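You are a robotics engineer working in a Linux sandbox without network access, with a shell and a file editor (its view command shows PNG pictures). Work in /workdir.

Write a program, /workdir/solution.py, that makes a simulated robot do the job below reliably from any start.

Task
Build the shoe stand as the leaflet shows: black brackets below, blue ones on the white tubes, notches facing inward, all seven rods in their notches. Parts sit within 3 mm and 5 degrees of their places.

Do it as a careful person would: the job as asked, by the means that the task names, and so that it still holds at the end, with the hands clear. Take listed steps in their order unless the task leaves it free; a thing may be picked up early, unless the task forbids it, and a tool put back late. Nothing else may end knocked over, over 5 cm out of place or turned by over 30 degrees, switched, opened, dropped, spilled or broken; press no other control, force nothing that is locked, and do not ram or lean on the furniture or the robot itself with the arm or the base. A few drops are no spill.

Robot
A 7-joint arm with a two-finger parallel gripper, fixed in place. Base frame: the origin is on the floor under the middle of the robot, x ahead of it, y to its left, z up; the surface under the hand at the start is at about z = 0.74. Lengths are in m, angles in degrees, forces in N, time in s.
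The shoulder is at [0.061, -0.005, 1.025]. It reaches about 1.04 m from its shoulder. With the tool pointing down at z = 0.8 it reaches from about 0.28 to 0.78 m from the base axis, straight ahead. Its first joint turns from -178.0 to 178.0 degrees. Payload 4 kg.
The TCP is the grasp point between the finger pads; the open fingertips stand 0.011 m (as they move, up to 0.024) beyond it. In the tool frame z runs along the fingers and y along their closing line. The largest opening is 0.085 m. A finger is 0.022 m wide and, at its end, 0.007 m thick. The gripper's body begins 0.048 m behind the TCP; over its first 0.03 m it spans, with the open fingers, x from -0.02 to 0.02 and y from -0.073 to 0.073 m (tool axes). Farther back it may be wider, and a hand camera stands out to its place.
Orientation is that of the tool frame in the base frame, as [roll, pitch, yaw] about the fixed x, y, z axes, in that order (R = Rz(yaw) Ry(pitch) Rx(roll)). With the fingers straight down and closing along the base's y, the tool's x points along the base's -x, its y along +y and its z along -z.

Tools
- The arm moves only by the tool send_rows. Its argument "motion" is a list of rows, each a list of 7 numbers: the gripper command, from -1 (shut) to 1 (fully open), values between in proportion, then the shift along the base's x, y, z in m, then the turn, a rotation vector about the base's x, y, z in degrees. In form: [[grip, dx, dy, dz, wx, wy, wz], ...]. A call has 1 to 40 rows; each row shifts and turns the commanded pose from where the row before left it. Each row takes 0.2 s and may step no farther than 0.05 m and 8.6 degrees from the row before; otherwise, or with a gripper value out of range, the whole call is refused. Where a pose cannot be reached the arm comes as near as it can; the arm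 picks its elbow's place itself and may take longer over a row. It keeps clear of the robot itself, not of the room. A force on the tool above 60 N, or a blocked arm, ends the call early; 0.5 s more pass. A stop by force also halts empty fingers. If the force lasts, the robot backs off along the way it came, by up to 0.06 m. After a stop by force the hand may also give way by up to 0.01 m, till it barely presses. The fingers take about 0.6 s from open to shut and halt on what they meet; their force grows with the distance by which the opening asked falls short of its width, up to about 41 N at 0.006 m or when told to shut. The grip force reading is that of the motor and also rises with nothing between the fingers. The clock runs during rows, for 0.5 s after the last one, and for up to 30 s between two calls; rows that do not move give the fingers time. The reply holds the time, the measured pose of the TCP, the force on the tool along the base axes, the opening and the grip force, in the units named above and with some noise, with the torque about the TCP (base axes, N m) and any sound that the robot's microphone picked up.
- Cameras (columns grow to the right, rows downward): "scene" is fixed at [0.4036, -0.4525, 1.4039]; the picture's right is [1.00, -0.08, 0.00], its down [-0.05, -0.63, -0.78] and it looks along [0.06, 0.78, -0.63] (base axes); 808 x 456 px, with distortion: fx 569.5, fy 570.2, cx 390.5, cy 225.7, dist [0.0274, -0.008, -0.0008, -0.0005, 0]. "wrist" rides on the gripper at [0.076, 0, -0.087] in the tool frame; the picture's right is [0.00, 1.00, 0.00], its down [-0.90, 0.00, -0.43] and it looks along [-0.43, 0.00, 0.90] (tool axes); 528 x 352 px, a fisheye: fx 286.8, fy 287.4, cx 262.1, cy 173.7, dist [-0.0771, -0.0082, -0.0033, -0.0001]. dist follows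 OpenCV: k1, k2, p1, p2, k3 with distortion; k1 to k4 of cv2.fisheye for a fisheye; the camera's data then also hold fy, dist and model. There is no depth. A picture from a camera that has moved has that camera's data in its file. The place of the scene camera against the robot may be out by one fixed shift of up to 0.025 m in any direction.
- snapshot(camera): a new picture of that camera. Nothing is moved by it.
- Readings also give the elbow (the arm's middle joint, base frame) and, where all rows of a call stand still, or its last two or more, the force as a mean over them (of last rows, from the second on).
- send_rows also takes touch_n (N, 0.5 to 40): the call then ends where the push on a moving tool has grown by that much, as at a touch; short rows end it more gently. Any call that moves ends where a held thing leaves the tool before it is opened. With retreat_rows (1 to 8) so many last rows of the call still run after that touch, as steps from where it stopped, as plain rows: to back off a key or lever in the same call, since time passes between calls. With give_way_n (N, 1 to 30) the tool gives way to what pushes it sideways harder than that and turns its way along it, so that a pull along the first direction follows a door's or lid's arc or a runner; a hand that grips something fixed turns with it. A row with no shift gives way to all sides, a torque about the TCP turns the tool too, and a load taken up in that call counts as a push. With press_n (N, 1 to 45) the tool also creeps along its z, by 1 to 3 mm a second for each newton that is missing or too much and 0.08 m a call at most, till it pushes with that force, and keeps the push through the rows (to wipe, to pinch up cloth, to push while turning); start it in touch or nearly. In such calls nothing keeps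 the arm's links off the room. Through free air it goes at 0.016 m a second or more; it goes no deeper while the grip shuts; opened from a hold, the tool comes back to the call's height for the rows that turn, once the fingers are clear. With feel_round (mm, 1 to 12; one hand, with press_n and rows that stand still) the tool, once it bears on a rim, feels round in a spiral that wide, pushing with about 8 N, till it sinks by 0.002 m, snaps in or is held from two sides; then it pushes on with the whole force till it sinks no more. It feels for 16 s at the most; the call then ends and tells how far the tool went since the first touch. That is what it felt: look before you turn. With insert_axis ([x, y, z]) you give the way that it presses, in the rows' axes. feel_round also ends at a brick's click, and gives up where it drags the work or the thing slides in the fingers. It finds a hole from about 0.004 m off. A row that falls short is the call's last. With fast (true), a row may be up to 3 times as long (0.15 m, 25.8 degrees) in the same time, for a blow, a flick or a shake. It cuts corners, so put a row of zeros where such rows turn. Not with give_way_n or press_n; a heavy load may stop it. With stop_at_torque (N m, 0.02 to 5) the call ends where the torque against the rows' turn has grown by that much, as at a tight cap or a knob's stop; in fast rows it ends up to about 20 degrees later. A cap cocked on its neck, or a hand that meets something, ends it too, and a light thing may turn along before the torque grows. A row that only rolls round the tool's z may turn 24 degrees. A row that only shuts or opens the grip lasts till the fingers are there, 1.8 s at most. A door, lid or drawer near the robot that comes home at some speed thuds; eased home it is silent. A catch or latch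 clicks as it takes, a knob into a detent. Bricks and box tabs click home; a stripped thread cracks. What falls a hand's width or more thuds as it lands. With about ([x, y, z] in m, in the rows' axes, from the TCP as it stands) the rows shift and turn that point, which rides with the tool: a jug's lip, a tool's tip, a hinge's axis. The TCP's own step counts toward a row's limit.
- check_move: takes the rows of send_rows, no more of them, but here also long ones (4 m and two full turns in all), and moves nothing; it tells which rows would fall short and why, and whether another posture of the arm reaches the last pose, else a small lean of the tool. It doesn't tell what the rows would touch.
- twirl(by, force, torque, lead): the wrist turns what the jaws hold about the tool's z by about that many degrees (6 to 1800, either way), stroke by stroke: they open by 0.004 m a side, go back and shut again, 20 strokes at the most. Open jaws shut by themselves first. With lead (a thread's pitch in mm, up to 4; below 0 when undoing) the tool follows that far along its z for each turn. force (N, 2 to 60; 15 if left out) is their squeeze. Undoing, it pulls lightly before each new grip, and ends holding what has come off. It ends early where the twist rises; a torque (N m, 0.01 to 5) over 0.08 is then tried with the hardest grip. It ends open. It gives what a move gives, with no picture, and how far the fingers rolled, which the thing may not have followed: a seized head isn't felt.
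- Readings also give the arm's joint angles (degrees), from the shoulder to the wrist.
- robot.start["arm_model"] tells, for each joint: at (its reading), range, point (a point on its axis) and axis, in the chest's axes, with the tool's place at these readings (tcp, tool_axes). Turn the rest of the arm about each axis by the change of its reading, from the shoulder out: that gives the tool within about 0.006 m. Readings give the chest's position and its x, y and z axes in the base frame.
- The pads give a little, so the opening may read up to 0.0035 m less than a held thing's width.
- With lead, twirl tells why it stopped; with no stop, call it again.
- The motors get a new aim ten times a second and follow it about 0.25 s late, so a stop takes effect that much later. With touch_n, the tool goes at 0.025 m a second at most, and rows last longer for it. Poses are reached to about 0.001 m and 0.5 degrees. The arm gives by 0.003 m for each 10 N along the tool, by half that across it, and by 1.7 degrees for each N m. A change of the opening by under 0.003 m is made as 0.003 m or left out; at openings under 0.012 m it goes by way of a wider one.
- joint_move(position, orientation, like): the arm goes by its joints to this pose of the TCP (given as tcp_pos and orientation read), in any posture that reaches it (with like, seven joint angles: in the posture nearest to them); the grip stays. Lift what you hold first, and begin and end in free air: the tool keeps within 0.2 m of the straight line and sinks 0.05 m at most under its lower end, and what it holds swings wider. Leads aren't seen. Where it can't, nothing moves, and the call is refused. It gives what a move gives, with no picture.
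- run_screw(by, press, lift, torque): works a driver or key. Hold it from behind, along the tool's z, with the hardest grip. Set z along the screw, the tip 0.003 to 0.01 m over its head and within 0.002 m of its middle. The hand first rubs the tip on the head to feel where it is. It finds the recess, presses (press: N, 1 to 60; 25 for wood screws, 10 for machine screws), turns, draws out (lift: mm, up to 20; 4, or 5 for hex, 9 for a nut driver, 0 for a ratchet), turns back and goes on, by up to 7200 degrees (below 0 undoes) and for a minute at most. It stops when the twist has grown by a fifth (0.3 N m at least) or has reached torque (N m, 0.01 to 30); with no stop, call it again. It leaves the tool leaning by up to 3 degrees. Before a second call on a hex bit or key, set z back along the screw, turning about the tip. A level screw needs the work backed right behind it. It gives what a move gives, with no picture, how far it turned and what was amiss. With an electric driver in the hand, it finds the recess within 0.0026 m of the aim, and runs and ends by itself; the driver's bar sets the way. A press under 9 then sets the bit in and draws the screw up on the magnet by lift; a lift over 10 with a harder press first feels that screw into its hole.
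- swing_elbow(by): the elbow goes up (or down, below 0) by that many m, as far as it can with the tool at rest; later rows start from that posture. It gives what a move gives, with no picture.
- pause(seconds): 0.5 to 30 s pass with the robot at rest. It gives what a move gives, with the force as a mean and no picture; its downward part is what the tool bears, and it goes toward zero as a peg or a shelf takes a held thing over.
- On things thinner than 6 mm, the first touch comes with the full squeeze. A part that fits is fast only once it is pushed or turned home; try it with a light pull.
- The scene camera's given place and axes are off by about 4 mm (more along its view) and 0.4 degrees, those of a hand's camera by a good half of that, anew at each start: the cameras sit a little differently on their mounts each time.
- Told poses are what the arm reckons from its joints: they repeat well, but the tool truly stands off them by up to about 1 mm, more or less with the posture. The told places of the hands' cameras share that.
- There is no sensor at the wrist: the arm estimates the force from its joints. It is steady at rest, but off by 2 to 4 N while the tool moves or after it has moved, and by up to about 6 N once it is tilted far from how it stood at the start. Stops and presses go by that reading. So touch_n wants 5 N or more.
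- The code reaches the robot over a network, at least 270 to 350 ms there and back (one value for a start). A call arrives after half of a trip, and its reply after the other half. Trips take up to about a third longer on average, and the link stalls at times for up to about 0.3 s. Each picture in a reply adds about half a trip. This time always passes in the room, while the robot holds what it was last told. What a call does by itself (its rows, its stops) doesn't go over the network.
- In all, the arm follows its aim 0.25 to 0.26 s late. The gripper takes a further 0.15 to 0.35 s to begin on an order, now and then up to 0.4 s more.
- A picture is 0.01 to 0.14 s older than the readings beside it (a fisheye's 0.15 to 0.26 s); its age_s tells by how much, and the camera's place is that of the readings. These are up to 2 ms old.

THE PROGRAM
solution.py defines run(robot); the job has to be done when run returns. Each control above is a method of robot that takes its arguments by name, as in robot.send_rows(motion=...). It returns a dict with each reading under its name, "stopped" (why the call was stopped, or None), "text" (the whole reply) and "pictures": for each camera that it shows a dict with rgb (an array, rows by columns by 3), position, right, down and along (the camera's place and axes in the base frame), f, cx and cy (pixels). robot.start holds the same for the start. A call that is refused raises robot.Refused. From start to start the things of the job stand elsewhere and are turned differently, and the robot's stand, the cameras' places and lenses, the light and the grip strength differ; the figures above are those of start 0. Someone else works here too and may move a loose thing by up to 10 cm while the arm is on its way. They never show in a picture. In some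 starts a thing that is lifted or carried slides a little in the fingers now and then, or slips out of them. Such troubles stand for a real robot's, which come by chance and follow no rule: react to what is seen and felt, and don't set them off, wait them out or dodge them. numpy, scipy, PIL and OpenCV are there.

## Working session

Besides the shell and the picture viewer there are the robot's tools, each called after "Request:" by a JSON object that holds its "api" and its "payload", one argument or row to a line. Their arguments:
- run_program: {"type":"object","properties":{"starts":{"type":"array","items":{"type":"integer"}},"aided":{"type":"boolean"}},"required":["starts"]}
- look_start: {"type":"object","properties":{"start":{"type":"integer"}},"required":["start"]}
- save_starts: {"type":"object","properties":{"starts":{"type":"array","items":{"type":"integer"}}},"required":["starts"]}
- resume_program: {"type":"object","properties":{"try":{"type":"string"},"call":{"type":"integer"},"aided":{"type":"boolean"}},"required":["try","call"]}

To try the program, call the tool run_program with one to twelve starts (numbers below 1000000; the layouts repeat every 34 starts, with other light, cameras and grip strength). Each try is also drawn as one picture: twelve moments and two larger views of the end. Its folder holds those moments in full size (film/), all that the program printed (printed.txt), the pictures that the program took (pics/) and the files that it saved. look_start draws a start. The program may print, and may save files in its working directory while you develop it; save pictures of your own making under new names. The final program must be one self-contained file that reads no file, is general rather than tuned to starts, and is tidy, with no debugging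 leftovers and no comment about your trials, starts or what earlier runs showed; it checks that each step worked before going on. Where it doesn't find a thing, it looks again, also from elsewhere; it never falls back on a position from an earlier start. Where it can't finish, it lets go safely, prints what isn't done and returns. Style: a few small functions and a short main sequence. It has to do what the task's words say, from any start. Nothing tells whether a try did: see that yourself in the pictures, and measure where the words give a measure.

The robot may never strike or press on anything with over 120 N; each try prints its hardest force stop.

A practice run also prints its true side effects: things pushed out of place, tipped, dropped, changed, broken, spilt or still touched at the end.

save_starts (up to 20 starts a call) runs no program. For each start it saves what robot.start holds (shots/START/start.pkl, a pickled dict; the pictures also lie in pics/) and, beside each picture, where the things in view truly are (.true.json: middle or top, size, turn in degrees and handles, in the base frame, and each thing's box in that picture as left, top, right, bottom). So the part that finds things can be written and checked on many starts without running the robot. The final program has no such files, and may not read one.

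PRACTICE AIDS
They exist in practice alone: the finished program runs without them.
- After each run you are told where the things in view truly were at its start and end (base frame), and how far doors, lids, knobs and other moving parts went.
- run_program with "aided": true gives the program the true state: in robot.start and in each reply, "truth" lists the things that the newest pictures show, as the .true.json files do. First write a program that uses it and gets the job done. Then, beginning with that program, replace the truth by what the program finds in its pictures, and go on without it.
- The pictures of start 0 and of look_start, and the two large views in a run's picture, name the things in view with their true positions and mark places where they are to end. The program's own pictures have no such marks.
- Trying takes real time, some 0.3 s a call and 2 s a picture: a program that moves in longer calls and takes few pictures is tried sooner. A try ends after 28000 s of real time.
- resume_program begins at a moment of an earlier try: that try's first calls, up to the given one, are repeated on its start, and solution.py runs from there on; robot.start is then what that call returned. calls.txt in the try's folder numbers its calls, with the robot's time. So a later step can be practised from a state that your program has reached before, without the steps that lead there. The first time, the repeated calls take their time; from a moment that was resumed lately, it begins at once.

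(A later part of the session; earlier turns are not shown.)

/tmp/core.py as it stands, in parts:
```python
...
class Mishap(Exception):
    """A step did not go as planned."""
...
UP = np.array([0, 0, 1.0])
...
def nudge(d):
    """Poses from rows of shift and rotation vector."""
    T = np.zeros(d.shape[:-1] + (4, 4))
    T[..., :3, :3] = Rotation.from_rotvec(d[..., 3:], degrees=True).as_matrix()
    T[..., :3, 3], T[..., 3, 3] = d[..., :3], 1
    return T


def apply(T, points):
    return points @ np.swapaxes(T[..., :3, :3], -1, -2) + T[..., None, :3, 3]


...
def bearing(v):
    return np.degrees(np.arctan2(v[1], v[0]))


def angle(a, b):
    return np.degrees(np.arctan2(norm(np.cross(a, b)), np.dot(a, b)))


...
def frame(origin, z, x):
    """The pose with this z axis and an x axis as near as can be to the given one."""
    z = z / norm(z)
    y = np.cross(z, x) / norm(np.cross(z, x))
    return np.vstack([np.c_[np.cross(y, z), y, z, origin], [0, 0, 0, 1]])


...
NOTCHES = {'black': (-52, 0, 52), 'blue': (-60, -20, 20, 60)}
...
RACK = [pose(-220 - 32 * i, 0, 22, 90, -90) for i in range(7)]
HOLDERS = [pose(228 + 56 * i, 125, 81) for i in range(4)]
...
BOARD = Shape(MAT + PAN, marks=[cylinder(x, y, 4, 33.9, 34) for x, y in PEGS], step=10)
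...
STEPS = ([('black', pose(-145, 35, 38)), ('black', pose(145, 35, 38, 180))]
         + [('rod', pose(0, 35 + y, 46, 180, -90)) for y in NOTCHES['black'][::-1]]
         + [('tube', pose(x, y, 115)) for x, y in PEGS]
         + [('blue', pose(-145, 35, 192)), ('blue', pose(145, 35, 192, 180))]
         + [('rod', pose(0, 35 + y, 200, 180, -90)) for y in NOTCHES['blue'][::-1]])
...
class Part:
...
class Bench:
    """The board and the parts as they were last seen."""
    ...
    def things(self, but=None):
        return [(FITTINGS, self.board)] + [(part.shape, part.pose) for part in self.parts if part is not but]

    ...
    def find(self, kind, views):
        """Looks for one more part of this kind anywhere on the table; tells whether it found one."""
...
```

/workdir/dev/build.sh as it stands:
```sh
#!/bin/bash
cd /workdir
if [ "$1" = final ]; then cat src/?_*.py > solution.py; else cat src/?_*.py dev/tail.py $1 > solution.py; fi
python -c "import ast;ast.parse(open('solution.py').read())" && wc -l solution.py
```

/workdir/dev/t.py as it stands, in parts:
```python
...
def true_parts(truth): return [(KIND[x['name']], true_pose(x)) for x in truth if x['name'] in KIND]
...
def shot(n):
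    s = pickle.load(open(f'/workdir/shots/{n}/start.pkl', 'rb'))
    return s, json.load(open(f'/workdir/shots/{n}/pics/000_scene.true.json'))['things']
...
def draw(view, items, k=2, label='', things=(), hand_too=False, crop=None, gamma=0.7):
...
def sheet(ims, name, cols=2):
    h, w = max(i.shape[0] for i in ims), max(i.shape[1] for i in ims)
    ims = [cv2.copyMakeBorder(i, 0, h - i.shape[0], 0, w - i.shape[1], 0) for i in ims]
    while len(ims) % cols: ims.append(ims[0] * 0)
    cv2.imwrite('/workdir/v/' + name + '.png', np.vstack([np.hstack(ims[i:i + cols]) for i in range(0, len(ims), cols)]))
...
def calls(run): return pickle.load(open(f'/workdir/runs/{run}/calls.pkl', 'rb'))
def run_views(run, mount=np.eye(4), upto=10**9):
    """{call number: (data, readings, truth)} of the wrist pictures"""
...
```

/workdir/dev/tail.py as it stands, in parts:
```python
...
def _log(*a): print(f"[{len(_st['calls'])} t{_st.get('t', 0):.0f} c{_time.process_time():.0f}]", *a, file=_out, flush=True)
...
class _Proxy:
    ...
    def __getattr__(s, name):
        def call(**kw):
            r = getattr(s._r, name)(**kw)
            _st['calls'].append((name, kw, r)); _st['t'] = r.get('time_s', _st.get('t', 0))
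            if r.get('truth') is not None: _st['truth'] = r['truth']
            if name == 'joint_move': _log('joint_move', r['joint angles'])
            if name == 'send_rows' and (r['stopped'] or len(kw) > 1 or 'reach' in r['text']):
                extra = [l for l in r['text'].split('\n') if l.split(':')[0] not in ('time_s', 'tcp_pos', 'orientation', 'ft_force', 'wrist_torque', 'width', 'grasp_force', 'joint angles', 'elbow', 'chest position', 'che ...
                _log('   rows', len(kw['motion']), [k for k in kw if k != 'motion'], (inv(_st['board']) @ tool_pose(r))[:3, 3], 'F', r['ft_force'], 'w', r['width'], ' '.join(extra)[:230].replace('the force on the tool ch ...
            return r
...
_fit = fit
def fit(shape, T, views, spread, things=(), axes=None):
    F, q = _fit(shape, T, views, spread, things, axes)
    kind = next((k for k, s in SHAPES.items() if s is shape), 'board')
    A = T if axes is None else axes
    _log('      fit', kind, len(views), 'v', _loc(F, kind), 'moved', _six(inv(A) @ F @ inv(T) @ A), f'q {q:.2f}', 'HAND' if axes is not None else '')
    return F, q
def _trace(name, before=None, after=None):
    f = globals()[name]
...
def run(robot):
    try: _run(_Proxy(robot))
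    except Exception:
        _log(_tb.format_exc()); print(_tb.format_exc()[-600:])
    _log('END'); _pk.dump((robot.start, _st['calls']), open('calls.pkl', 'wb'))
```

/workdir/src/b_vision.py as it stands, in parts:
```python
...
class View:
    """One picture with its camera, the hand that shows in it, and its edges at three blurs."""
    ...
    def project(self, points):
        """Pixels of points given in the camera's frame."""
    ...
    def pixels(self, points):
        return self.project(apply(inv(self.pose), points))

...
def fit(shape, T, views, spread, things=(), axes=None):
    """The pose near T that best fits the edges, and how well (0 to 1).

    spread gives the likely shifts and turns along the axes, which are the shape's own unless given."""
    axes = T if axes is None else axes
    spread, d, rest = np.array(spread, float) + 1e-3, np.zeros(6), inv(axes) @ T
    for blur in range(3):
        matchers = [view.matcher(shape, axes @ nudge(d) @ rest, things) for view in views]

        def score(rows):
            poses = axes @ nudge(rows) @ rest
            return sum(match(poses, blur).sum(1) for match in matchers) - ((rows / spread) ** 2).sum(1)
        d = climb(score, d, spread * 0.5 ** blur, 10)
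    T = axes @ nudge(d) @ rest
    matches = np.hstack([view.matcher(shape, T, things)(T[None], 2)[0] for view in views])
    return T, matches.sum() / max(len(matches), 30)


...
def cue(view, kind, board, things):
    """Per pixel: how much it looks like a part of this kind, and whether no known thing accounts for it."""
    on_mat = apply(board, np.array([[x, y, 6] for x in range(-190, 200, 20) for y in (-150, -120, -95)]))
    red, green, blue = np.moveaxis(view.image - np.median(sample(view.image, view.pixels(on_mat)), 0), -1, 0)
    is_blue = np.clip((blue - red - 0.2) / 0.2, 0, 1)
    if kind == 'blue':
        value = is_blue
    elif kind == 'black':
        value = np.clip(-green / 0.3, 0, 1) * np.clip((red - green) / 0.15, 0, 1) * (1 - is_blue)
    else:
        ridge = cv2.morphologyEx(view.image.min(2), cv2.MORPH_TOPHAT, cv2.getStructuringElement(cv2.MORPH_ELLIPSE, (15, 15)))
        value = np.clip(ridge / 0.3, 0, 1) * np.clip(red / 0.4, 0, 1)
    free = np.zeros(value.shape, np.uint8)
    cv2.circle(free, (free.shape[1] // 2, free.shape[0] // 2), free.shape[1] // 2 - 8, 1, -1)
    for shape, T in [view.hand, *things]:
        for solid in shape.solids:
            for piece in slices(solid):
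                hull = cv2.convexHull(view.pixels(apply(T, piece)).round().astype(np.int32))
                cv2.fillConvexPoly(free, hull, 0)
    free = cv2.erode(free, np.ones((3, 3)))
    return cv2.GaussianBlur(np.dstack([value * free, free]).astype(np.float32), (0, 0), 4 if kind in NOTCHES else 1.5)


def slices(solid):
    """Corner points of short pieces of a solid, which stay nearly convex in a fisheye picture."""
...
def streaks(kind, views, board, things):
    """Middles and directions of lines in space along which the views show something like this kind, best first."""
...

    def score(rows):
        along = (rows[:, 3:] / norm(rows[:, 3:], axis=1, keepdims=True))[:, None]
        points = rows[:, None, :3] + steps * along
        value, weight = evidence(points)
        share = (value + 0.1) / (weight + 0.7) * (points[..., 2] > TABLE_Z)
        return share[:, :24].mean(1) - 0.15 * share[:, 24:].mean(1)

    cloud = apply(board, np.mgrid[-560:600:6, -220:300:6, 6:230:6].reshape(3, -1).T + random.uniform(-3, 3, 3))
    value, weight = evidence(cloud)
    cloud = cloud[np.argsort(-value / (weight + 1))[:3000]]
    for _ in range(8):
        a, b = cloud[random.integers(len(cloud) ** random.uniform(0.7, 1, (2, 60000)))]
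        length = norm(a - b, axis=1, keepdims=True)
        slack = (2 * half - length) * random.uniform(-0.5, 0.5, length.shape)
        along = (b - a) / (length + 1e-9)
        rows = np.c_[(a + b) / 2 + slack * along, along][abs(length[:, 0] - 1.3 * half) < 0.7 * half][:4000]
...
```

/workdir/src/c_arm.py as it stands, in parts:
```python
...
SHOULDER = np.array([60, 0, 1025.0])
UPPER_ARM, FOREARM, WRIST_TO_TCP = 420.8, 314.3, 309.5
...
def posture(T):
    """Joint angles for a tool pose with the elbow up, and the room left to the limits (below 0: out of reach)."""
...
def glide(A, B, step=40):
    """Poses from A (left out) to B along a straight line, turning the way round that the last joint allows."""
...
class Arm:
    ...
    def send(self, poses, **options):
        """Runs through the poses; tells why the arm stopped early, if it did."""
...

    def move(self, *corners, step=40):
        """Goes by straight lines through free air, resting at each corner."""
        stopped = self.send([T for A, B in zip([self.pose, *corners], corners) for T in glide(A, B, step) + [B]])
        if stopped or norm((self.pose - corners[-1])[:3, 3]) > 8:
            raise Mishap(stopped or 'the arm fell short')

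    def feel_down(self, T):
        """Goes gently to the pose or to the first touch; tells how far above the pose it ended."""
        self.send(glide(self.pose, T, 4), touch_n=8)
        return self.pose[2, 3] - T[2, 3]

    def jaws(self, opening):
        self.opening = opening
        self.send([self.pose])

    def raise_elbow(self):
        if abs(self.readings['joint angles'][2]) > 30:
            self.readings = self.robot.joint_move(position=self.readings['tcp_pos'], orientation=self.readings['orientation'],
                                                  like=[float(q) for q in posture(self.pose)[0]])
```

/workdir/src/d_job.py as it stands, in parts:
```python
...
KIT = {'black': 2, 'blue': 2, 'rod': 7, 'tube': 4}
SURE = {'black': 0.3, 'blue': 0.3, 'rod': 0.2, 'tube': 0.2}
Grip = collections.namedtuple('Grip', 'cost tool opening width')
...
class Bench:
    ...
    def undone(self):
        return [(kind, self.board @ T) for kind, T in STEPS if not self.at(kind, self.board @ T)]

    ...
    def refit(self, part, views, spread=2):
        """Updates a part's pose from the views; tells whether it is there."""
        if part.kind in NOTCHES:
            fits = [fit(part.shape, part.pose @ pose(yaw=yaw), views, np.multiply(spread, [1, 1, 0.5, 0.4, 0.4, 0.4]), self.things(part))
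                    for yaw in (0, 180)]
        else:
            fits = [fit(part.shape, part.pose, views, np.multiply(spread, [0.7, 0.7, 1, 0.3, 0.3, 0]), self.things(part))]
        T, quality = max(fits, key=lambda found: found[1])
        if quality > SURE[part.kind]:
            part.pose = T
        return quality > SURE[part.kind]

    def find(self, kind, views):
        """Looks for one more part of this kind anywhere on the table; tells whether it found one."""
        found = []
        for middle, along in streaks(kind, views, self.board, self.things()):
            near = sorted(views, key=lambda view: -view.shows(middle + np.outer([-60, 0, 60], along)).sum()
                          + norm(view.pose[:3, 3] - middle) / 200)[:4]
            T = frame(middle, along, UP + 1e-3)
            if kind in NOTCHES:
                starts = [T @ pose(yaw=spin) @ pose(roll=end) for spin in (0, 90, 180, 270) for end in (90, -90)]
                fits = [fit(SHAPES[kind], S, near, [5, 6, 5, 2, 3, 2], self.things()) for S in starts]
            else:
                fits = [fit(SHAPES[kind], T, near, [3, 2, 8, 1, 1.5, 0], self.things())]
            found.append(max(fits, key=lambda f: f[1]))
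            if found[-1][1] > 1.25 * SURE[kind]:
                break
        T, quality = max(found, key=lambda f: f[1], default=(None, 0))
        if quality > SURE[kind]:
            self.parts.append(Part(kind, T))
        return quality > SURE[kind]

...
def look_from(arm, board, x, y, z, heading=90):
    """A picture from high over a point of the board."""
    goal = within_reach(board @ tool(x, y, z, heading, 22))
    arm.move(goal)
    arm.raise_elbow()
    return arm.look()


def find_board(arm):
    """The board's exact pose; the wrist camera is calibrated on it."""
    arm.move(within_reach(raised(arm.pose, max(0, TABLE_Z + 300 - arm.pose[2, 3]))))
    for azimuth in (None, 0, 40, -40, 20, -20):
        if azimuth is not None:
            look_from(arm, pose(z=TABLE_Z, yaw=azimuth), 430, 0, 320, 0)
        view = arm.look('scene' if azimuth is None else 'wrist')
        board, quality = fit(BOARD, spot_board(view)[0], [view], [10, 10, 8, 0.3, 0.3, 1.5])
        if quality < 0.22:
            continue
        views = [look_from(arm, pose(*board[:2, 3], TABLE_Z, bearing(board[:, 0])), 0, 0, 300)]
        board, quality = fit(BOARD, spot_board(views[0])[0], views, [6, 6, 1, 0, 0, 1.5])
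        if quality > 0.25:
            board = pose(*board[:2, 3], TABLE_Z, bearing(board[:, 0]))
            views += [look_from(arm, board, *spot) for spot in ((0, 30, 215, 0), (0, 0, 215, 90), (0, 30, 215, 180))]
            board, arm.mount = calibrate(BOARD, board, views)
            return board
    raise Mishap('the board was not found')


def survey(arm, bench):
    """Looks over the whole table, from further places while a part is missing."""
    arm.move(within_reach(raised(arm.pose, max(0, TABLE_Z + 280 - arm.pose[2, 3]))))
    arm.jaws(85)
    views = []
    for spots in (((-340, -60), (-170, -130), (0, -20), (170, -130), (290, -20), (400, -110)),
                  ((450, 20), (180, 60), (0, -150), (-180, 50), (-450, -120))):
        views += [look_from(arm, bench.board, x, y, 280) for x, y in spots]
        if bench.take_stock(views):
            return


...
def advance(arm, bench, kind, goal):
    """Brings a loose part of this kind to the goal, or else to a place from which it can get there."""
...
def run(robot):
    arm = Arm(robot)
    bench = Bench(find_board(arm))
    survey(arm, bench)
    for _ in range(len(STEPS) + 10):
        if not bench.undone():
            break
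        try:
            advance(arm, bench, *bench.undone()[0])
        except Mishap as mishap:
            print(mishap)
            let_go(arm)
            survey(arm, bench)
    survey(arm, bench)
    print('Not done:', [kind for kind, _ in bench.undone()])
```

```bash
cd /workdir && for n in 4 12; do cut -c1-260 runs/009_start$n/log.txt | sed 's/the commanded pose is now the measured one//'; done
```

```text
[3 t6 c0] (0, 0, 300, 90, 22) chk[every row is in reach] [ -0.8  -1.1 299.9] [ 39.  14. -41.  99.  26.  53. -46.] nom [72. 10.] [ 142.   58. 1433.]
[4 t9 c0] joint_move [70.2, 10.6, -1.9, 100.2, 13.2, 50.2, -33.8]
[6 t14 c0] (0, 30, 280, 180, 22) chk[every row is in reach] [  0.7  29.4 280.9] [ 36.  27. -24.  82. -12.  68.  82.] nom [51. 25.] [ 218.  107. 1400.]
[8 t19 c0] (-340, -60, 280, 90, 22) chk[every row is in reach] [-340.2  -60.4  279.5] [104.  39.  -5.  60.  24.  72. -68.] nom [107.  39.] [  -0.  257. 1353.]
[10 t22 c0] (-170, -130, 280, 90, 22) chk[every row is in reach] [-169.6 -129.5  279.2] [ 86.  16. -23.  98.  30.  60. -77.] nom [104.  15.] [  73.  114. 1430.]
[12 t26 c0] (0, 30, 330, 180, 20) chk[every row is in reach] [ -0.2  29.5 330. ] [ 26.  30. -45.  74.   2.  76.  69.] nom [52. 24.] [ 250.   86. 1390.]
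[14 t32 c0] (-412, 0, 300, 90, 20) chk[every row is in reach] [-410.1   -1.3  299.5] [104.  65.  -4.   2.  22. 102. -54.] nom [104.  65.] [ -29.  369. 1206.]
[16 t35 c0] (-412, 0, 155, 90, 20) chk[every row is in reach] [-414.1    0.8  156.2] [103.  60.  -4.  38.  22.  73. -65.] nom [105.  60.] [ -19.  357. 1233.]
[18 t38 c1] (-412, 0, 70, 90, 20) chk[every row is in reach] [-412.2   -0.2   69.9] [103.  64.  -3.  46.  22.  62. -69.] nom [104.  64.] [ -22.  370. 1208.]
[20 t40 c1] (-412, 0, 255, 90, 20) chk[every row is in reach] [-411.3    0.1  254.9] [104.  59.  -4.  23.  21.  88. -59.] nom [105.  59.] [ -21.  352. 1241.]
[22 t44 c1] (0, 0, 255, 180, 20) chk[every row is in reach] [  0.7   0.3 255.5] [ 23.  30. -47.  89.   3.  62.  70.] nom [53. 23.] [ 256.   74. 1390.]
[24 t49 c1] (-380, 0, 155, 90, 20) chk[every row is in reach] [-381.    -0.6  154.4] [104.  55.   1.  51.  18.  65. -64.] nom [103.  55.] [ -15.  335. 1268.]
[26 t51 c1] (-380, 0, 70, 90, 20) chk[every row is in reach] [-379.2    0.2   70.2] [104.  59.   2.  57.  18.  54. -68.] nom [103.  59.] [ -20.  353. 1240.]
[28 t53 c1] (-380, 0, 255, 90, 20) chk[every row is in reach] [-380.3    0.1  255.2] [103.  52.   1.  37.  16.  80. -59.] nom [103.  52.] [ -10.  324. 1283.]
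[30 t57 c1] (0, 0, 255, 180, 20) chk[every row is in reach] [ -0.1   0.1 254.9] [ 27.  28. -39.  90.  -2.  62.  74.] nom [53. 23.] [ 238.   82. 1397.]
[32 t62 c1] (-316, 0, 330, 90, 20) chk[every row is in reach] [-317.2   -0.   330.3] [ 98.  42.  -5.  43.  20.  84. -56.] nom [100.  42.] [  27.  280. 1337.]
[34 t64 c1] (-316, 0, 70, 90, 20) chk[every row is in reach] [-315.4   -0.1   69.9] [ 99.  52.  -1.  73.  24.  46. -70.] nom [100.  52.] [  12.  330. 1281.]
[36 t67 c1] (-316, 0, 255, 90, 20) chk[every row is in reach] [-316.6   -0.3  255.5] [ 98.  42.  -4.  57.  20.  70. -61.] nom [100.  42.] [  26.  280. 1337.]
[38 t71 c1] (0, 0, 255, 180, 20) chk[every row is in reach] [ -0.5  -0.1 254.8] [ 24.  29. -44.  90.   1.  61.  72.] nom [53. 23.] [ 248.   76. 1394.]
[38 t71 c1] END
[3 t7 c0] (0, 0, 300, 90, 22) chk[every row is in reach] [  0.1  -0.1 300.1] [ 81.   8.  20. 104.   5.  48. -20.] nom [64.  8.] [  75.   59. 1441.]
[5 t11 c0] (0, 30, 280, 180, 22) chk[every row is in reach] [ -0.   29.6 279.1] [ 48.  25.   4.  84. -25.  74.  99.] nom [45. 25.] [ 184.  129. 1406.]
[7 t17 c1]    rows 17 [] [-315.9  -54.2  280.3] F [0.0, -1.5, 1.0] w 0.0852 stops so far: 1 stopped in row 17: the arm was blocked (arm near the robot's body); 
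[7 t17 c1] (-340, -60, 280, 90, 22) chk[every row is in reach] [-315.9  -54.2  280.3] [ 95.  30. -10.  75.  24.  64. -60.] nom [101.  29.] [  48.  209. 1390.]
[8 t18 c1]   again [-337.9  -59.   280.3] [ 99.  33. -10.  71.  26.  68. -69.] nom [104.  32.] [  31.  226. 1379.]
[10 t21 c1] (-170, -130, 280, 90, 22) chk[every row is in reach] [-169.8 -129.7  280. ] [ 87.  10. -15. 106.  25.  55. -69.] nom [100.   9.] [  69.   69. 1440.]
[12 t25 c1] (0, 30, 330, 180, 20) chk[every row is in reach] [ -0.2  29.5 329. ] [ 19.  30. -46.  75.   2.  77.  75.] nom [46. 23.] [ 255.   60. 1393.]
[14 t30 c1] (-412, 0, 300, 90, 20) chk[every row is in reach] [-412.1   -0.7  301.1] [ 99.  49.  -9.  35.  24.  86. -60.] nom [102.  49.] [  13.  315. 1300.]
[16 t32 c1] (-412, 0, 155, 90, 20) chk[every row is in reach] [-411.7    0.6  154.5] [ 99.  52.  -8.  56.  26.  63. -68.] nom [102.  52.] [  15.  330. 1282.]
[18 t34 c1] (-412, 0, 70, 90, 20) chk[every row is in reach] [-411.8   -0.1   70.4] [100.  58.  -6.  61.  27.  53. -72.] nom [102.  57.] [   7.  351. 1252.]
[20 t36 c1] (-412, 0, 255, 90, 20) chk[every row is in reach] [-412.2   -0.5  254.9] [ 99.  49.  -8.  44.  23.  77. -62.] nom [102.  49.] [  15.  313. 1302.]
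[22 t40 c1] (0, 0, 255, 180, 20) chk[every row is in reach] [  0.6   1.  255.2] [ 13.  32. -52.  90.   6.  64.  73.] nom [46. 23.] [ 273.   42. 1385.]
[24 t45 c1] (-380, 0, 155, 90, 20) chk[every row is in reach] [-380.6   -0.4  154. ] [100.  48.  -2.  64.  22.  58. -66.] nom [101.  48.] [  12.  310. 1305.]
[26 t47 c1] (-380, 0, 70, 90, 20) chk[every row is in reach] [-380.1    0.1   70.3] [100.  54.  -1.  69.  23.  48. -69.] nom [100.  54.] [   6.  336. 1272.]
[28 t49 c1] (-380, 0, 255, 90, 20) chk[every row is in reach] [-380.2   -0.3  255.4] [ 99.  44.  -3.  54.  19.  72. -60.] nom [100.  44.] [  20.  289. 1328.]
[30 t53 c1] (0, 0, 255, 180, 20) chk[every row is in reach] [ -0.1  -0.2 254.7] [ 18.  28. -42.  91.  -1.  63.  79.] nom [46. 22.] [ 249.   55. 1397.]
[32 t58 c1] (-316, 0, 330, 90, 20) chk[every row is in reach] [-315.9   -0.1  329.9] [ 92.  35. -10.  58.  22.  76. -58.] nom [97. 34.] [  57.  238. 1371.]
[34 t60 c1] (-316, 0, 70, 90, 20) chk[every row is in reach] [-316.4    0.2   70.4] [ 94.  48.  -4.  82.  29.  41. -72.] nom [97. 48.] [  43.  314. 1304.]
[36 t63 c1] (-316, 0, 255, 90, 20) chk[every row is in reach] [-315.8   -0.5  254.7] [ 92.  36.  -8.  68.  23.  65. -62.] nom [97. 36.] [  55.  249. 1364.]
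[38 t67 c1] (0, 0, 255, 180, 20) chk[every row is in reach] [ -0.2  -0.1 254.7] [ 14.  31. -50.  91.   4.  63.  75.] nom [46. 23.] [ 267.   45. 1389.]
[38 t67 c1] END
```

```bash
cd /workdir && python - <<'EOF'
s=open('src/c_arm.py').read()
a=s.index('    def move('); b=s.index('    def feel_down')
s=s[:a]+'''    def move(self, *corners, step=40):
        """Goes by straight lines through free air, giving the elbow time to clear the robot's mast."""
        for T in corners:
            stopped = None
            for _ in range(5):
                if np.abs(self.pose - T).max(0) @ [50, 50, 50, 1] > 0.3:
                    stopped = self.send(glide(self.pose, T, step))
                if not stopped or "robot's body" not in stopped:
                    break
            if stopped or norm((self.pose - T)[:3, 3]) > 8:
                raise Mishap(stopped or 'the arm fell short')

'''+s[b:]
a=s.index('    def raise_elbow')
s=s[:a]+'''    def raise_elbow(self):
        sag = SHOULDER[2] + UPPER_ARM * np.cos(np.radians(posture(self.pose)[0][1])) - 1000 * self.readings['elbow'][2]
        if sag > 50:
            self.readings = self.robot.swing_elbow(by=float(sag) / 1000)
'''
open('src/c_arm.py','w').write(s)
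s=open('src/b_vision.py').read()
s=s.replace('''    free = np.zeros(value.shape, np.uint8)
    cv2.circle(free, (free.shape[1] // 2, free.shape[0] // 2), free.shape[1] // 2 - 8, 1, -1)
''','''    corners = np.array([[-510, -195, 0], [560, -195, 0], [560, 330, 0], [-510, 330, 0]])
    border = np.vstack([np.linspace(a, b, 20) for a, b in zip(corners, np.roll(corners, -1, 0))])
    free = cv2.fillPoly(np.zeros(value.shape, np.uint8), [view.pixels(apply(board, border)).round().astype(np.int32)], 1)
    free *= cv2.circle(free * 0, (free.shape[1] // 2, free.shape[0] // 2), free.shape[1] // 2 - 8, 1, -1)
''').replace("np.mgrid[-560:600:6, -220:300:6, 6:230:6]","np.mgrid[-510:560:6, -195:300:6, 6:230:6]")
open('src/b_vision.py','w').write(s)
s=open('dev/tail.py').read()
s=s.replace("if name == 'joint_move': _log('joint_move', r['joint angles'])","if name in ('joint_move', 'swing_elbow'): _log(name, r['joint angles'])")
open('dev/tail.py','w').write(s)
EOF
cd dev && cat >> t.py <<'EOF'
import re
def setup(run):
    """board, mount as the run found them"""
    m = re.search(r'find_board -> \[(.*?)\] mount \[(.*?)\]', open(f'/workdir/runs/{run}/log.txt').read())
    return nudge(np.array(m[1].split(), float)), nudge(np.array(m[2].split(','), float))
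def views_of(run, lo, hi):
    B, M = setup(run); return B, [View(d, r, M) for i, (d, r, _) in run_views(run).items() if lo <= i <= hi]
def loc(B, T, kind):
    L = inv(B) @ T
    if kind in ('rod', 'tube'): return f'{L[:3, 3]} ax{np.array([bearing(L[:, 2]), angle(L[:3, 2], UP)])}'
    return f'{L[:3, 3]} rpy{Rotation.from_matrix(L[:3, :3]).as_euler("xyz", degrees=True)}'
EOF
python - <<'EOF'
from t import *
s, cs = calls('008_start6'); pickle.dump((s, cs[:60]), open('/workdir/runs/008_start6/calls.pkl', 'wb'))
EOF
cat > t8.py <<'EOF'
from t import *
B, V = views_of('008_start6', 13, 26); print(len(V))
bench = Bench(B); bench.parts = [Part('rod', B @ T) for T in RACK] + [Part('tube', B @ T) for T in HOLDERS]
for k, T in true_parts(shot(6)[1]):
    if k in NOTCHES: print('true', k, loc(B, T, k))
for kind in ('black', 'blue'):
    t = time.time()
    for m, a in itertools.islice(streaks(kind, V, B, bench.things()), 4): print(kind, loc(B, frame(m, a, UP), 'rod'), round(time.time() - t, 1))
f0 = core.fit
def f(*a, **k):
    T, q = f0(*a, **k); print('   ', loc(B, T, 'black'), round(q, 2)); return T, q
core.fit = f
ims = [draw(V[3], [], 1)] + [cv2.cvtColor((255 * c[..., 0] + 60 * (1 - c[..., 1])).clip(0, 255).astype(np.uint8), cv2.COLOR_GRAY2BGR) for c in [cue(V[3], k, B, bench.things()) for k in ('black', 'blue', 'rod')]]
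ims += [draw(V[2], [], 1)] + [cv2.cvtColor((255 * c[..., 0] + 60 * (1 - c[..., 1])).clip(0, 255).astype(np.uint8), cv2.COLOR_GRAY2BGR) for c in [cue(V[2], k, B, bench.things()[:1]) for k in ('black', 'blue', 'rod')]]
sheet(ims, 'a', 4)
for kind in ('black', 'black', 'blue', 'blue'): print(kind, bench.find(kind, V))
EOF
python t8.py | head -70
```

```text
6
true black [ 146.7 -127.9   33.2] rpy[  0.    0.  -98.9]
true black [283.7 -44.3  33.2] rpy[   0.     0.  -179.9]
true blue [338.9 -44.2  33.2] rpy[0.  0.  0.1]
true blue [429.3  -5.8  30.2] rpy[ 0.   0.  31.1]
black [-510.6 -153.7   96.2] ax[87.6 19.3] 0.4
black [-503.3   22.6  101.7] ax[98.1  8.3] 0.5
black [-516.  -111.3   89.8] ax[-89.5 153.3] 0.6
black [-512.4   27.9   49.3] ax[-90.  119.2] 0.7
blue [-510.6 -153.7   96.2] ax[87.6 19.3] 0.2
blue [-503.3   22.6  101.7] ax[98.1  8.3] 0.3
blue [-516.  -111.3   89.8] ax[-89.5 153.3] 0.4
blue [-512.4   27.9   49.3] ax[-90.  119.2] 0.5
    [-509.7 -168.1   85.2] rpy[ 87.4 -15.7 -90.5] 0.13
    [-509.6 -168.    85.1] rpy[-92.6 -16.  -90. ] 0.11
    [-503.1 -160.2   89.7] rpy[73.  -0.3 -1.2] 0.1
    [-506.  -168.9   85.5] rpy[-107.     0.8   -1.3] 0.06
    [-509.4 -168.1   85.5] rpy[92.3 15.5 88.3] 0.1
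    [-509.3 -167.8   85.4] rpy[-87.4  15.9  89.7] 0.13
    [-505.3 -168.    89.5] rpy[106.6  -0.7 179.4] 0.09
    [-503.3 -160.    89.3] rpy[-73.1   0.3 178.7] 0.09
    [-502.7   24.5  103.8] rpy[ 90.8  -8.2 -82.2] -0.0
    [-503.8   23.8  106.8] rpy[-90.9  -8.2 -84.4] 0.01
    [-492.    23.3   94.9] rpy[79.8  2.1  6.9] 0.02
    [-494.3   18.8   93.2] rpy[-98.5   2.6   5.9] 0.02
    [-503.7   22.5  107.2] rpy[91.1  8.6 96.5] 0.01
    [-504.2   18.3  101.8] rpy[-90.5   9.2  97. ] -0.0
    [-493.3   22.1   91.5] rpy[  98.7   -1.3 -174.2] 0.02
    [-492.7   23.2   91.7] rpy[ -81.2   -1.1 -173.7] 0.02
    [-517.1 -109.6   92.1] rpy[-89.3 -25.9 -89.7] 0.01
    [-507.7  -97.7   89.7] rpy[ 89.  -26.1 -88.8] 0.02
    [-507.7 -104.2   75.2] rpy[ -62.7   -0.7 -176.1] 0.02
    [-510.8  -98.7   84.2] rpy[ 119.1   -1.4 -178.9] 0.03
    [-507.8  -97.6   89.1] rpy[-89.1  26.   91.3] 0.03
    [-508.6  -96.1   87.9] rpy[90.7 27.2 91.9] 0.03
    [-509.4 -104.    85.7] rpy[-117.7    1.9    0.4] 0.02
    [-509.1 -108.9   77.9] rpy[63.3  2.3  3.4] 0.02
    [-520.6   32.8   60.2] rpy[-88.  -60.9 -92.2] 0.03
    [-517.6   33.5   58.5] rpy[ 87.2 -61.9 -88.6] 0.02
    [-521.4   35.8   57.4] rpy[ -29.2    2.8 -178.9] 0.03
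    [-521.2   35.3   58.1] rpy[ 150.3    2.5 -179.1] 0.03
    [-518.8   30.5   54.5] rpy[-86.9  60.9  91.4] 0.02
    [-520.6   40.5   59.8] rpy[90.  60.6 89.8] 0.02
    [-520.7   35.6   56.8] rpy[-150.4   -0.5    1.9] 0.03
    [-521.1   35.7   57.6] rpy[29.4 -2.4  0.9] 0.03
    [-519.3  -71.    62. ] rpy[ 86.4 -58.9 -86.8] 0.03
    [-520.8  -69.    61.6] rpy[-92.8 -59.4 -88.6] 0.03
    [-517.4  -64.7   67.1] rpy[33.9  0.5  0.9] 0.04
    [-526.   -63.4   70.9] rpy[-148.1    0.1   -1.7] 0.04
    [-519.3  -70.6   58.3] rpy[89.9 58.7 90.2] 0.03
    [-516.1  -70.5   61. ] rpy[-86.9  57.7  94.1] 0.03
    [-518.   -63.9   67.2] rpy[ 146.5   -0.5 -179.4] 0.03
    [-524.   -66.    74.5] rpy[-31.8   2.1 178.4] 0.04
    [-508.6   12.    62.2] rpy[ 86.3 -55.   94.2] 0.02
    [-510.4   11.3   66.5] rpy[-90.6 -55.5  94. ] 0.02
    [-511.7   16.    62.3] rpy[ 33.3   0.9 179.6] 0.02
    [-512.3    8.5   69.5] rpy[-143.6    1.2  179.9] 0.03
    [-509.5   11.9   63.2] rpy[ 92.1  54.9 -86.7] 0.02
    [-508.4   12.4   62.2] rpy[-86.2  55.2 -86. ] 0.02
    [-513.4   11.2   67.8] rpy[142.4   0.2  -1.9] 0.03
    [-515.1   11.2   67.4] rpy[-37.3   0.5  -1. ] 0.03
    [-515.1 -188.8   90.4] rpy[-90.9 -16.4 -89.5] 0.13
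    [-521.7 -194.3   96.9] rpy[ 88.5 -11.3 -91.8] 0.15
    [-517.3 -205.3  108.8] rpy[ -76.3   -0.9 -179.5] 0.1
    [-507.3 -197.1   83.6] rpy[105.5   0.5 179. ] 0.15
    [-520.8 -191.5   96.5] rpy[-88.2  13.   88.1] 0.17
    [-522.8 -188.5   94.4] rpy[91.5 15.6 90.3] 0.17
    [-507.6 -195.6   91.5] rpy[-104.8   -0.3    1.5] 0.13
    [-517.9 -203.6  114. ] rpy[76.1 -0.6  1.1] 0.09
    [-515.9  131.2  103.8] rpy[ 89.8  -2.6 -84.8] 0.01
```

View /workdir/v/a.png

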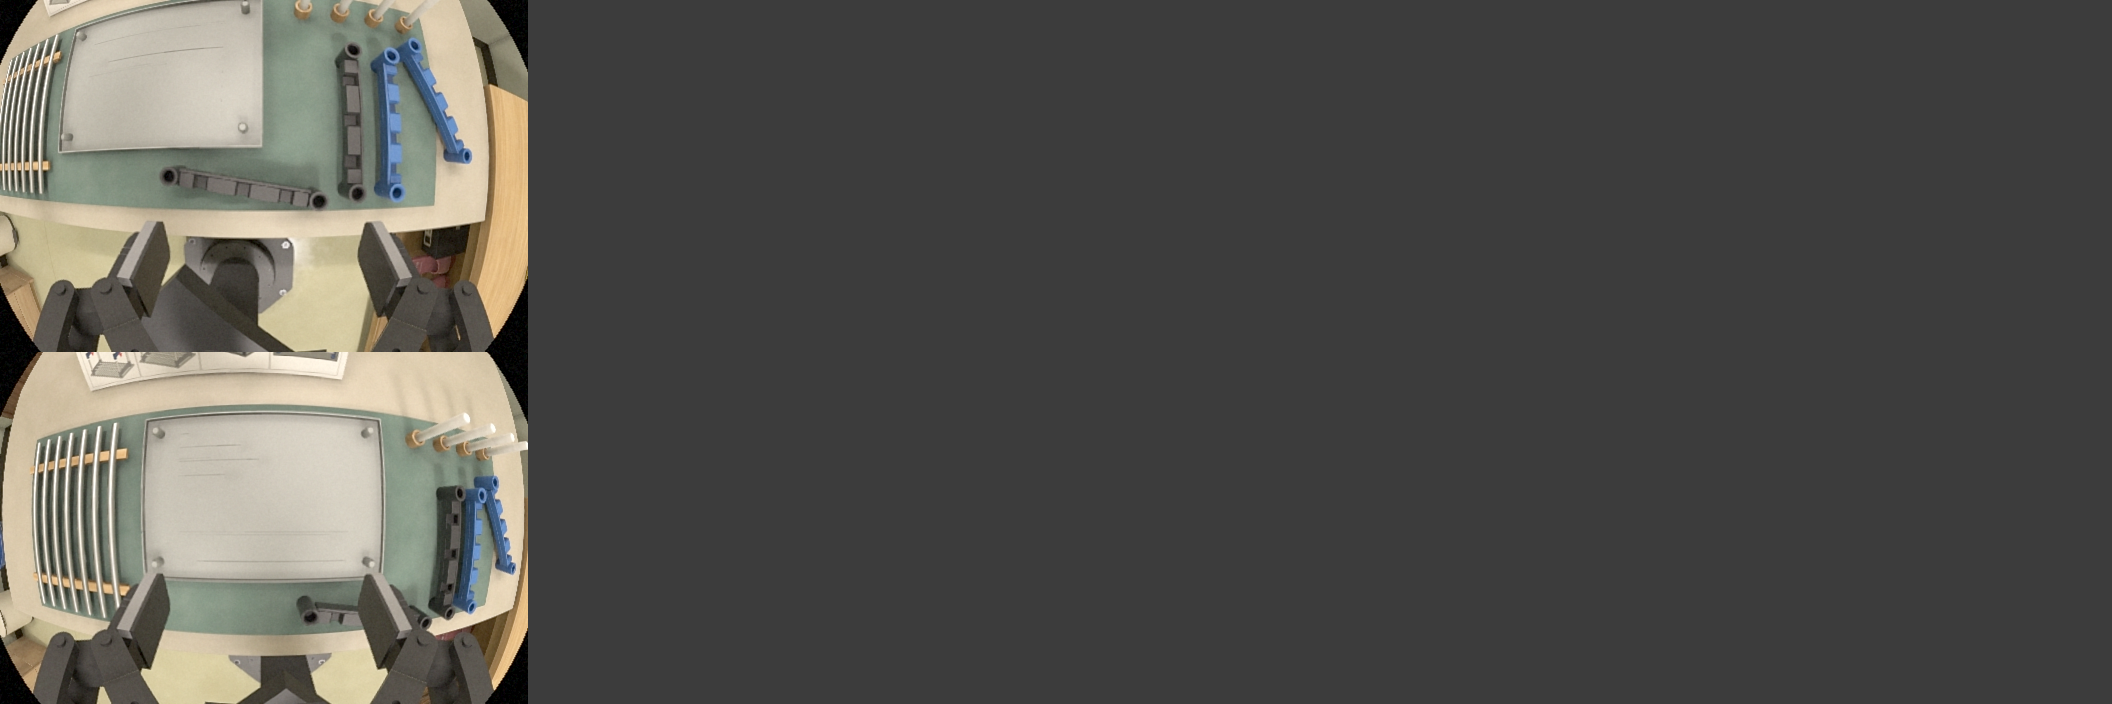

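```bash
cd /workdir && python - <<'EOF'
s=open('src/b_vision.py').read()
s=s.replace('''        for solid in shape.solids:
            for piece in slices(solid):
                hull = cv2.convexHull(view.pixels(apply(T, piece)).round().astype(np.int32))
                cv2.fillConvexPoly(free, hull, 0)
''','''        for piece in [apply(inv(view.pose) @ T, piece) for solid in shape.solids for piece in slices(solid)]:
            if piece[:, 2].min() > 10:
                cv2.fillConvexPoly(free, cv2.convexHull(view.project(piece).round().astype(np.int32)), 0)
''')
open('src/b_vision.py','w').write(s)
EOF
cd dev; python t8.py | head -52
```

```text
6
true black [ 146.7 -127.9   33.2] rpy[  0.    0.  -98.9]
true black [283.7 -44.3  33.2] rpy[   0.     0.  -179.9]
true blue [338.9 -44.2  33.2] rpy[0.  0.  0.1]
true blue [429.3  -5.8  30.2] rpy[ 0.   0.  31.1]
black [ 141.5 -129.5   27.8] ax[168.3  74.8] 0.4
black [ 153.3 -130.7   30.6] ax[-7.7 73.2] 0.4
black [285.4 -45.8  45.6] ax[89.7 89. ] 0.5
black [ 145.9 -127.8   44.6] ax[-9.7 89. ] 0.6
blue [338.1 -43.8  41.3] ax[-90.   88.5] 0.3
blue [429.6  -6.9  30.2] ax[122.4  88. ] 0.4
blue [433.3  -5.7  21.7] ax[-62.6  78. ] 0.4
blue [431.1  -3.3  23.4] ax[-54.1 102.9] 0.5
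    [ 144.4 -124.7   28.9] rpy[ 71.5 -76.    8.4] 0.13
    [ 140.8 -135.7   26.4] rpy[-80.6 -74.4 -22.4] 0.12
    [ 146.8 -128.7   33. ] rpy[ 1.8 -0.2 80.8] 0.25
    [ 145.3 -130.8   21.2] rpy[-165.4    5.    80.4] 0.23
    [ 142.  -132.5   26.6] rpy[ 107.1   74.  -173.3] 0.15
    [ 150.6 -128.5   33.3] rpy[-90.6  71.4 165.4] 0.13
    [ 145.5 -130.6   24.9] rpy[167.2  -4.6 -99.6] 0.23
    [ 146.5 -128.8   31.5] rpy[ -3.7  -0.8 -99.4] 0.27
    [ 147.5 -134.8   28.4] rpy[  74.8  -80.2 -172.9] 0.17
    [ 151.7 -126.1   29.7] rpy[-72.8 -73.3 154.8] 0.14
    [ 147.3 -128.6   32.9] rpy[  1.   -0.5 -99.1] 0.32
    [ 147.2 -128.9   37. ] rpy[-177.3    0.   -99. ] 0.32
    [ 152.6 -130.1   26.3] rpy[91.9 73.7 -3.1] 0.16
    [ 148.7 -136.1   23. ] rpy[-103.1   75.4  -22.9] 0.16
    [ 147.3 -128.9   36.8] rpy[177.2  -0.2  81. ] 0.29
    [ 147.  -128.7   32.1] rpy[-1.7 -0.1 81. ] 0.27
    [289.2 -44.5  36.8] rpy[  3.9 -85.2  -3.6] 0.22
    [273.  -44.2  42.4] rpy[-142.   -88.   -37.9] 0.23
    [283.8 -44.5  33.7] rpy[ 0.1 -1.2  0.1] 0.26
    [283.9 -44.5  41.5] rpy[179.7  -0.5   0.1] 0.28
    [275.8 -43.1  44.2] rpy[175.7  76.4 175.3] 0.24
    [281.3 -41.5  45.9] rpy[ -1.7  87.1 177.8] 0.19
    [284.  -44.6  41.4] rpy[-179.9    0.9  180. ] 0.27
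    [284.1 -44.5  34.2] rpy[ -0.1   0.2 180. ] 0.34
    [ 146.3 -133.9   35.5] rpy[  37.4  -86.4 -136.1] 0.18
    [ 147.9 -124.2   37.9] rpy[ -5.4 -80.1  86.3] 0.17
    [ 147.  -128.6   33.1] rpy[  0.   -0.5 -99.1] 0.32
    [ 146.9 -128.9   37.4] rpy[-178.3    0.   -99.1] 0.32
    [ 147.3 -126.9   36.3] rpy[153.7  87.4  54.8] 0.17
    [ 146.3 -134.1   35.5] rpy[-29.5  84.9  51.7] 0.17
    [ 146.9 -128.8   37.3] rpy[178.2  -0.2  80.9] 0.3
    [ 146.9 -128.7   32.9] rpy[-0.   0.2 80.9] 0.28
    [ 146.3 -133.9   35.5] rpy[  36.8  -86.3 -135.5] 0.19
    [ 147.8 -124.2   37.8] rpy[ -5.8 -80.3  86.8] 0.17
    [ 147.  -128.6   33.1] rpy[  0.   -0.5 -99.1] 0.32
    [ 146.8 -128.9   37.5] rpy[-178.3    0.1  -99.1] 0.32
    [ 148.1 -126.7   37.1] rpy[145.5  86.2  46.8] 0.17
    [ 146.2 -134.2   35.7] rpy[-28.3  85.4  52.8] 0.17
    [ 147.  -128.8   37.3] rpy[178.2  -0.3  80.9] 0.3Exception ignored on flushing sys.stdout:
BrokenPipeError: [Errno 32] Broken pipe
```

View /workdir/v/a.png

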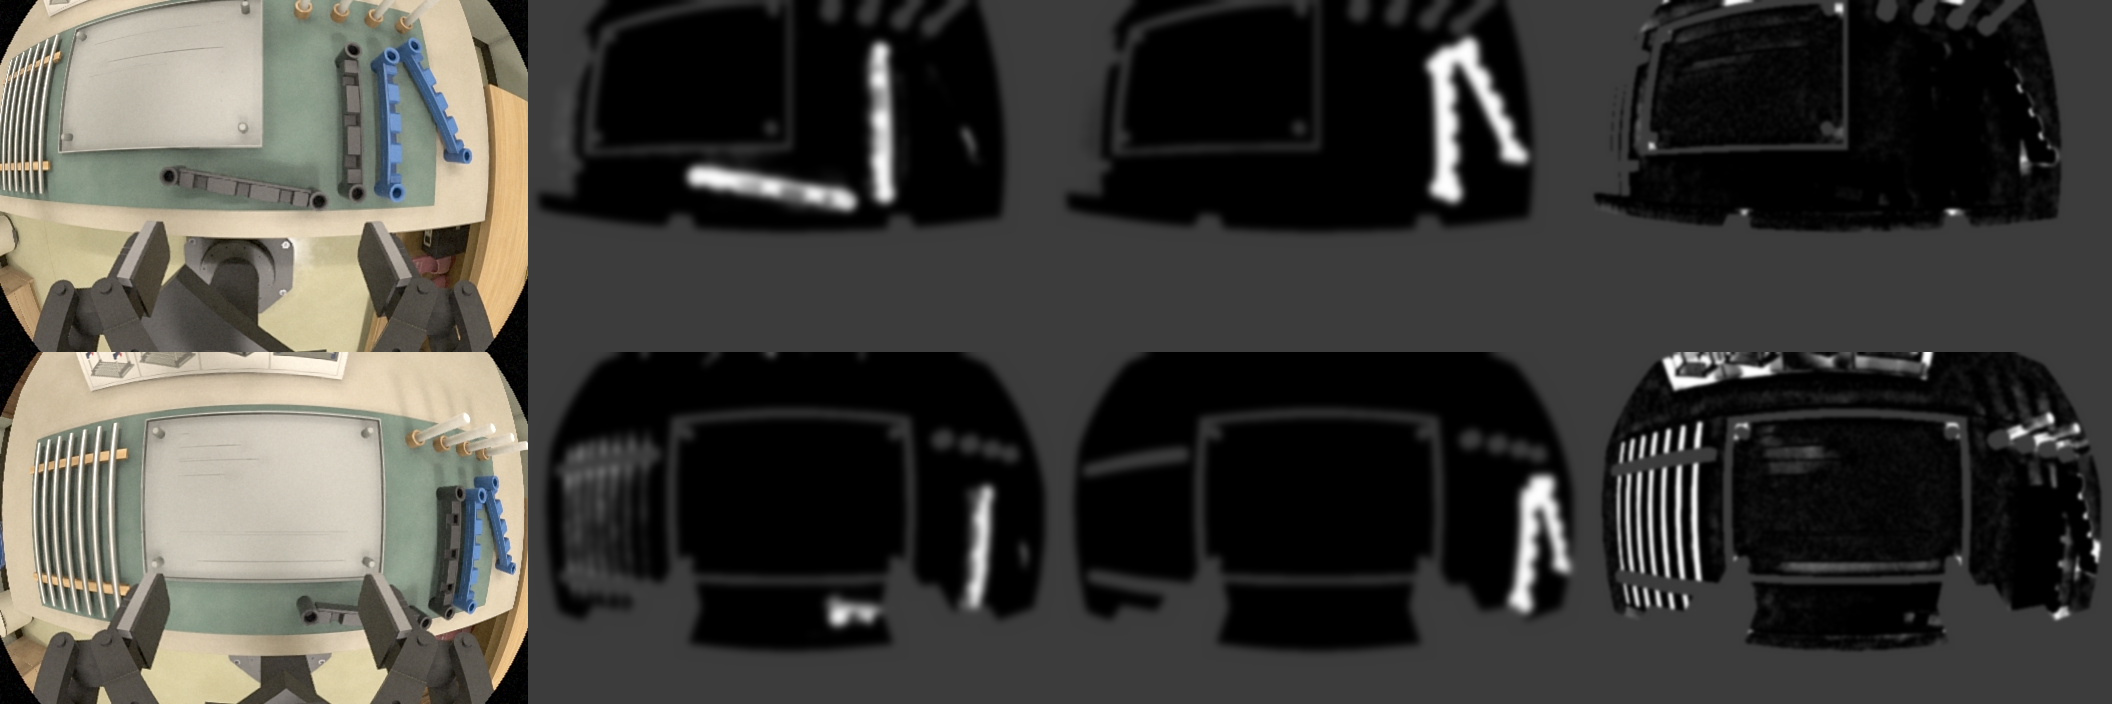

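```bash
cd /workdir && python - <<'EOF'
s=open('src/b_vision.py').read()
s=s.replace('''def fit(shape''','''Fit = collections.namedtuple('Fit', 'pose quality support')


def fit(shape''').replace("    return T, matches.sum() / max(len(matches), 30)\n","    return Fit(T, matches.sum() / max(len(matches), 30), (matches - 0.12).sum())\n")
s=s.replace("return share[:, :24].mean(1) - 0.15 * share[:, 24:].mean(1)","return share[:, :24].mean(1) - 0.15 * share[:, 24:].mean(1) - 0.2 * abs(along[:, 0, 2]) * (kind in NOTCHES)")
open('src/b_vision.py','w').write(s)
s=open('src/d_job.py').read()
s=s.replace("SURE = {'black': 0.3, 'blue': 0.3, 'rod': 0.2, 'tube': 0.2}","SURE = {'black': 0.24, 'blue': 0.24, 'rod': 0.2, 'tube': 0.2}")
s=s.replace("T, quality = max(fits, key=lambda found: found[1])","T, quality, _ = max(fits, key=lambda found: found.support)")
s=s.replace("""            found.append(max(fits, key=lambda f: f[1]))
            if found[-1][1] > 1.25 * SURE[kind]:
                break
        T, quality = max(found, key=lambda f: f[1], default=(None, 0))""","""            found.append(max(fits, key=lambda f: f.support))
            if found[-1].quality > 1.25 * SURE[kind]:
                break
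        T, quality, _ = max(found, key=lambda f: f.quality, default=(None, 0, 0))""")
s=s.replace("board, quality = fit(BOARD","board, quality, _ = fit(BOARD")
s=s.replace("((-340, -60), (-170, -130), (0, -20), (170, -130), (290, -20), (400, -110))","((-290, -50), (-140, -120), (0, -20), (170, -130), (280, -10), (370, -110))")
s=s.replace("look_from(arm, bench.board, x, y, 280) for","look_from(arm, bench.board, x, y, 280, 90 - x / 12) for")
s=s.replace("""    for _ in range(len(STEPS) + 10):
        if not bench.undone():
            break
        try:
            advance(arm, bench, *bench.undone()[0])
        except Mishap as mishap:
            print(mishap)
""","""    mishaps = 0
    for _ in range(len(STEPS) + 10):
        if not bench.undone() or mishaps > 3:
            break
        try:
            advance(arm, bench, *bench.undone()[0])
        except Mishap as mishap:
            print(mishap)
            mishaps += 1
""")
open('src/d_job.py','w').write(s)
s=open('dev/tail.py').read()
s=s.replace("F, q = _fit(shape, T, views, spread, things, axes)","res = F, q, sup = _fit(shape, T, views, spread, things, axes)").replace("f'q {q:.2f}'","f'q {q:.2f} s {sup:.0f}'").replace("    return F, q\n","    return res\n").replace("print(_tb.format_exc()[-600:])","print(_tb.format_exc()[-150:])")
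open('dev/tail.py','w').write(s)
s=open('dev/t8.py').read()
s=s.replace("T, q = f0(*a, **k); print('   ', loc(B, T, 'black'), round(q, 2)); return T, q","r = f0(*a, **k); r.quality > 0.22 and print('   ', loc(B, r.pose, 'black'), round(r.quality, 2), round(r.support)); return r").replace("itertools.islice(streaks(kind, V, B, bench.things()), 4)","[]")
open('dev/t8.py','w').write(s)
EOF
cd dev; python t8.py | head -40; ./build.sh
```

```text
6
true black [ 146.7 -127.9   33.2] rpy[  0.    0.  -98.9]
true black [283.7 -44.3  33.2] rpy[   0.     0.  -179.9]
true blue [338.9 -44.2  33.2] rpy[0.  0.  0.1]
true blue [429.3  -5.8  30.2] rpy[ 0.   0.  31.1]
    [ 146.9 -128.7   33. ] rpy[ 0.   0.2 80.9] 0.28 227
    [ 146.9 -128.8   37.4] rpy[178.2  -0.2  80.9] 0.3 201
    [ 146.9 -128.8   37.5] rpy[-178.3    0.1  -99.1] 0.32 221
    [ 147.  -128.6   33.1] rpy[  0.   -0.5 -99.1] 0.32 286
black True
    [273.  -44.2  42.4] rpy[-142.3  -88.   -37.6] 0.24 175
    [289.2 -44.5  36.9] rpy[  3.7 -85.2  -3.4] 0.22 167
    [284.1 -44.5  34.2] rpy[ -0.1   0.2 180. ] 0.34 336
    [284.  -44.5  41.4] rpy[-179.8    0.8  180. ] 0.27 183
    [283.9 -44.5  41.4] rpy[179.6  -0.6   0. ] 0.28 193
    [283.8 -44.5  33.6] rpy[ 0.1 -1.2  0.1] 0.26 229
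black True
    [336.9 -44.4  39. ] rpy[179.  -84.6   0.7] 0.26 213
    [340.3 -44.4  33.4] rpy[ 0.2 -1.   0.1] 0.39 459
    [340.3 -44.4  41.2] rpy[-179.7   -2.6    0.1] 0.38 322
    [337.2 -42.3  39. ] rpy[-176.1   85.4 -176.4] 0.29 208
    [346.6 -43.1  42. ] rpy[-173.1   85.3    7. ] 0.26 207
    [340.6 -44.2  41.5] rpy[179.7   4.1 180. ] 0.34 293
    [340.5 -44.3  34.1] rpy[  -0.2    0.9 -180. ] 0.31 316
blue True
    [427.8  -8.   35.5] rpy[-145.   -85.7   -3.4] 0.23 155
    [429.8  -5.9  30.4] rpy[ 2.  -1.3 31.3] 0.39 431
    [429.6  -6.2  38.2] rpy[-178.3   -1.4   31.2] 0.39 302
    [428.2  -7.8  34.8] rpy[ 149.7   85.4 -178.7] 0.26 159
    [429.8  -6.1  38. ] rpy[ 178.4    2.  -148.9] 0.29 225
    [429.6  -6.1  31.8] rpy[  -2.3    0.8 -148.7] 0.31 307
blue True
879 solution.py
```

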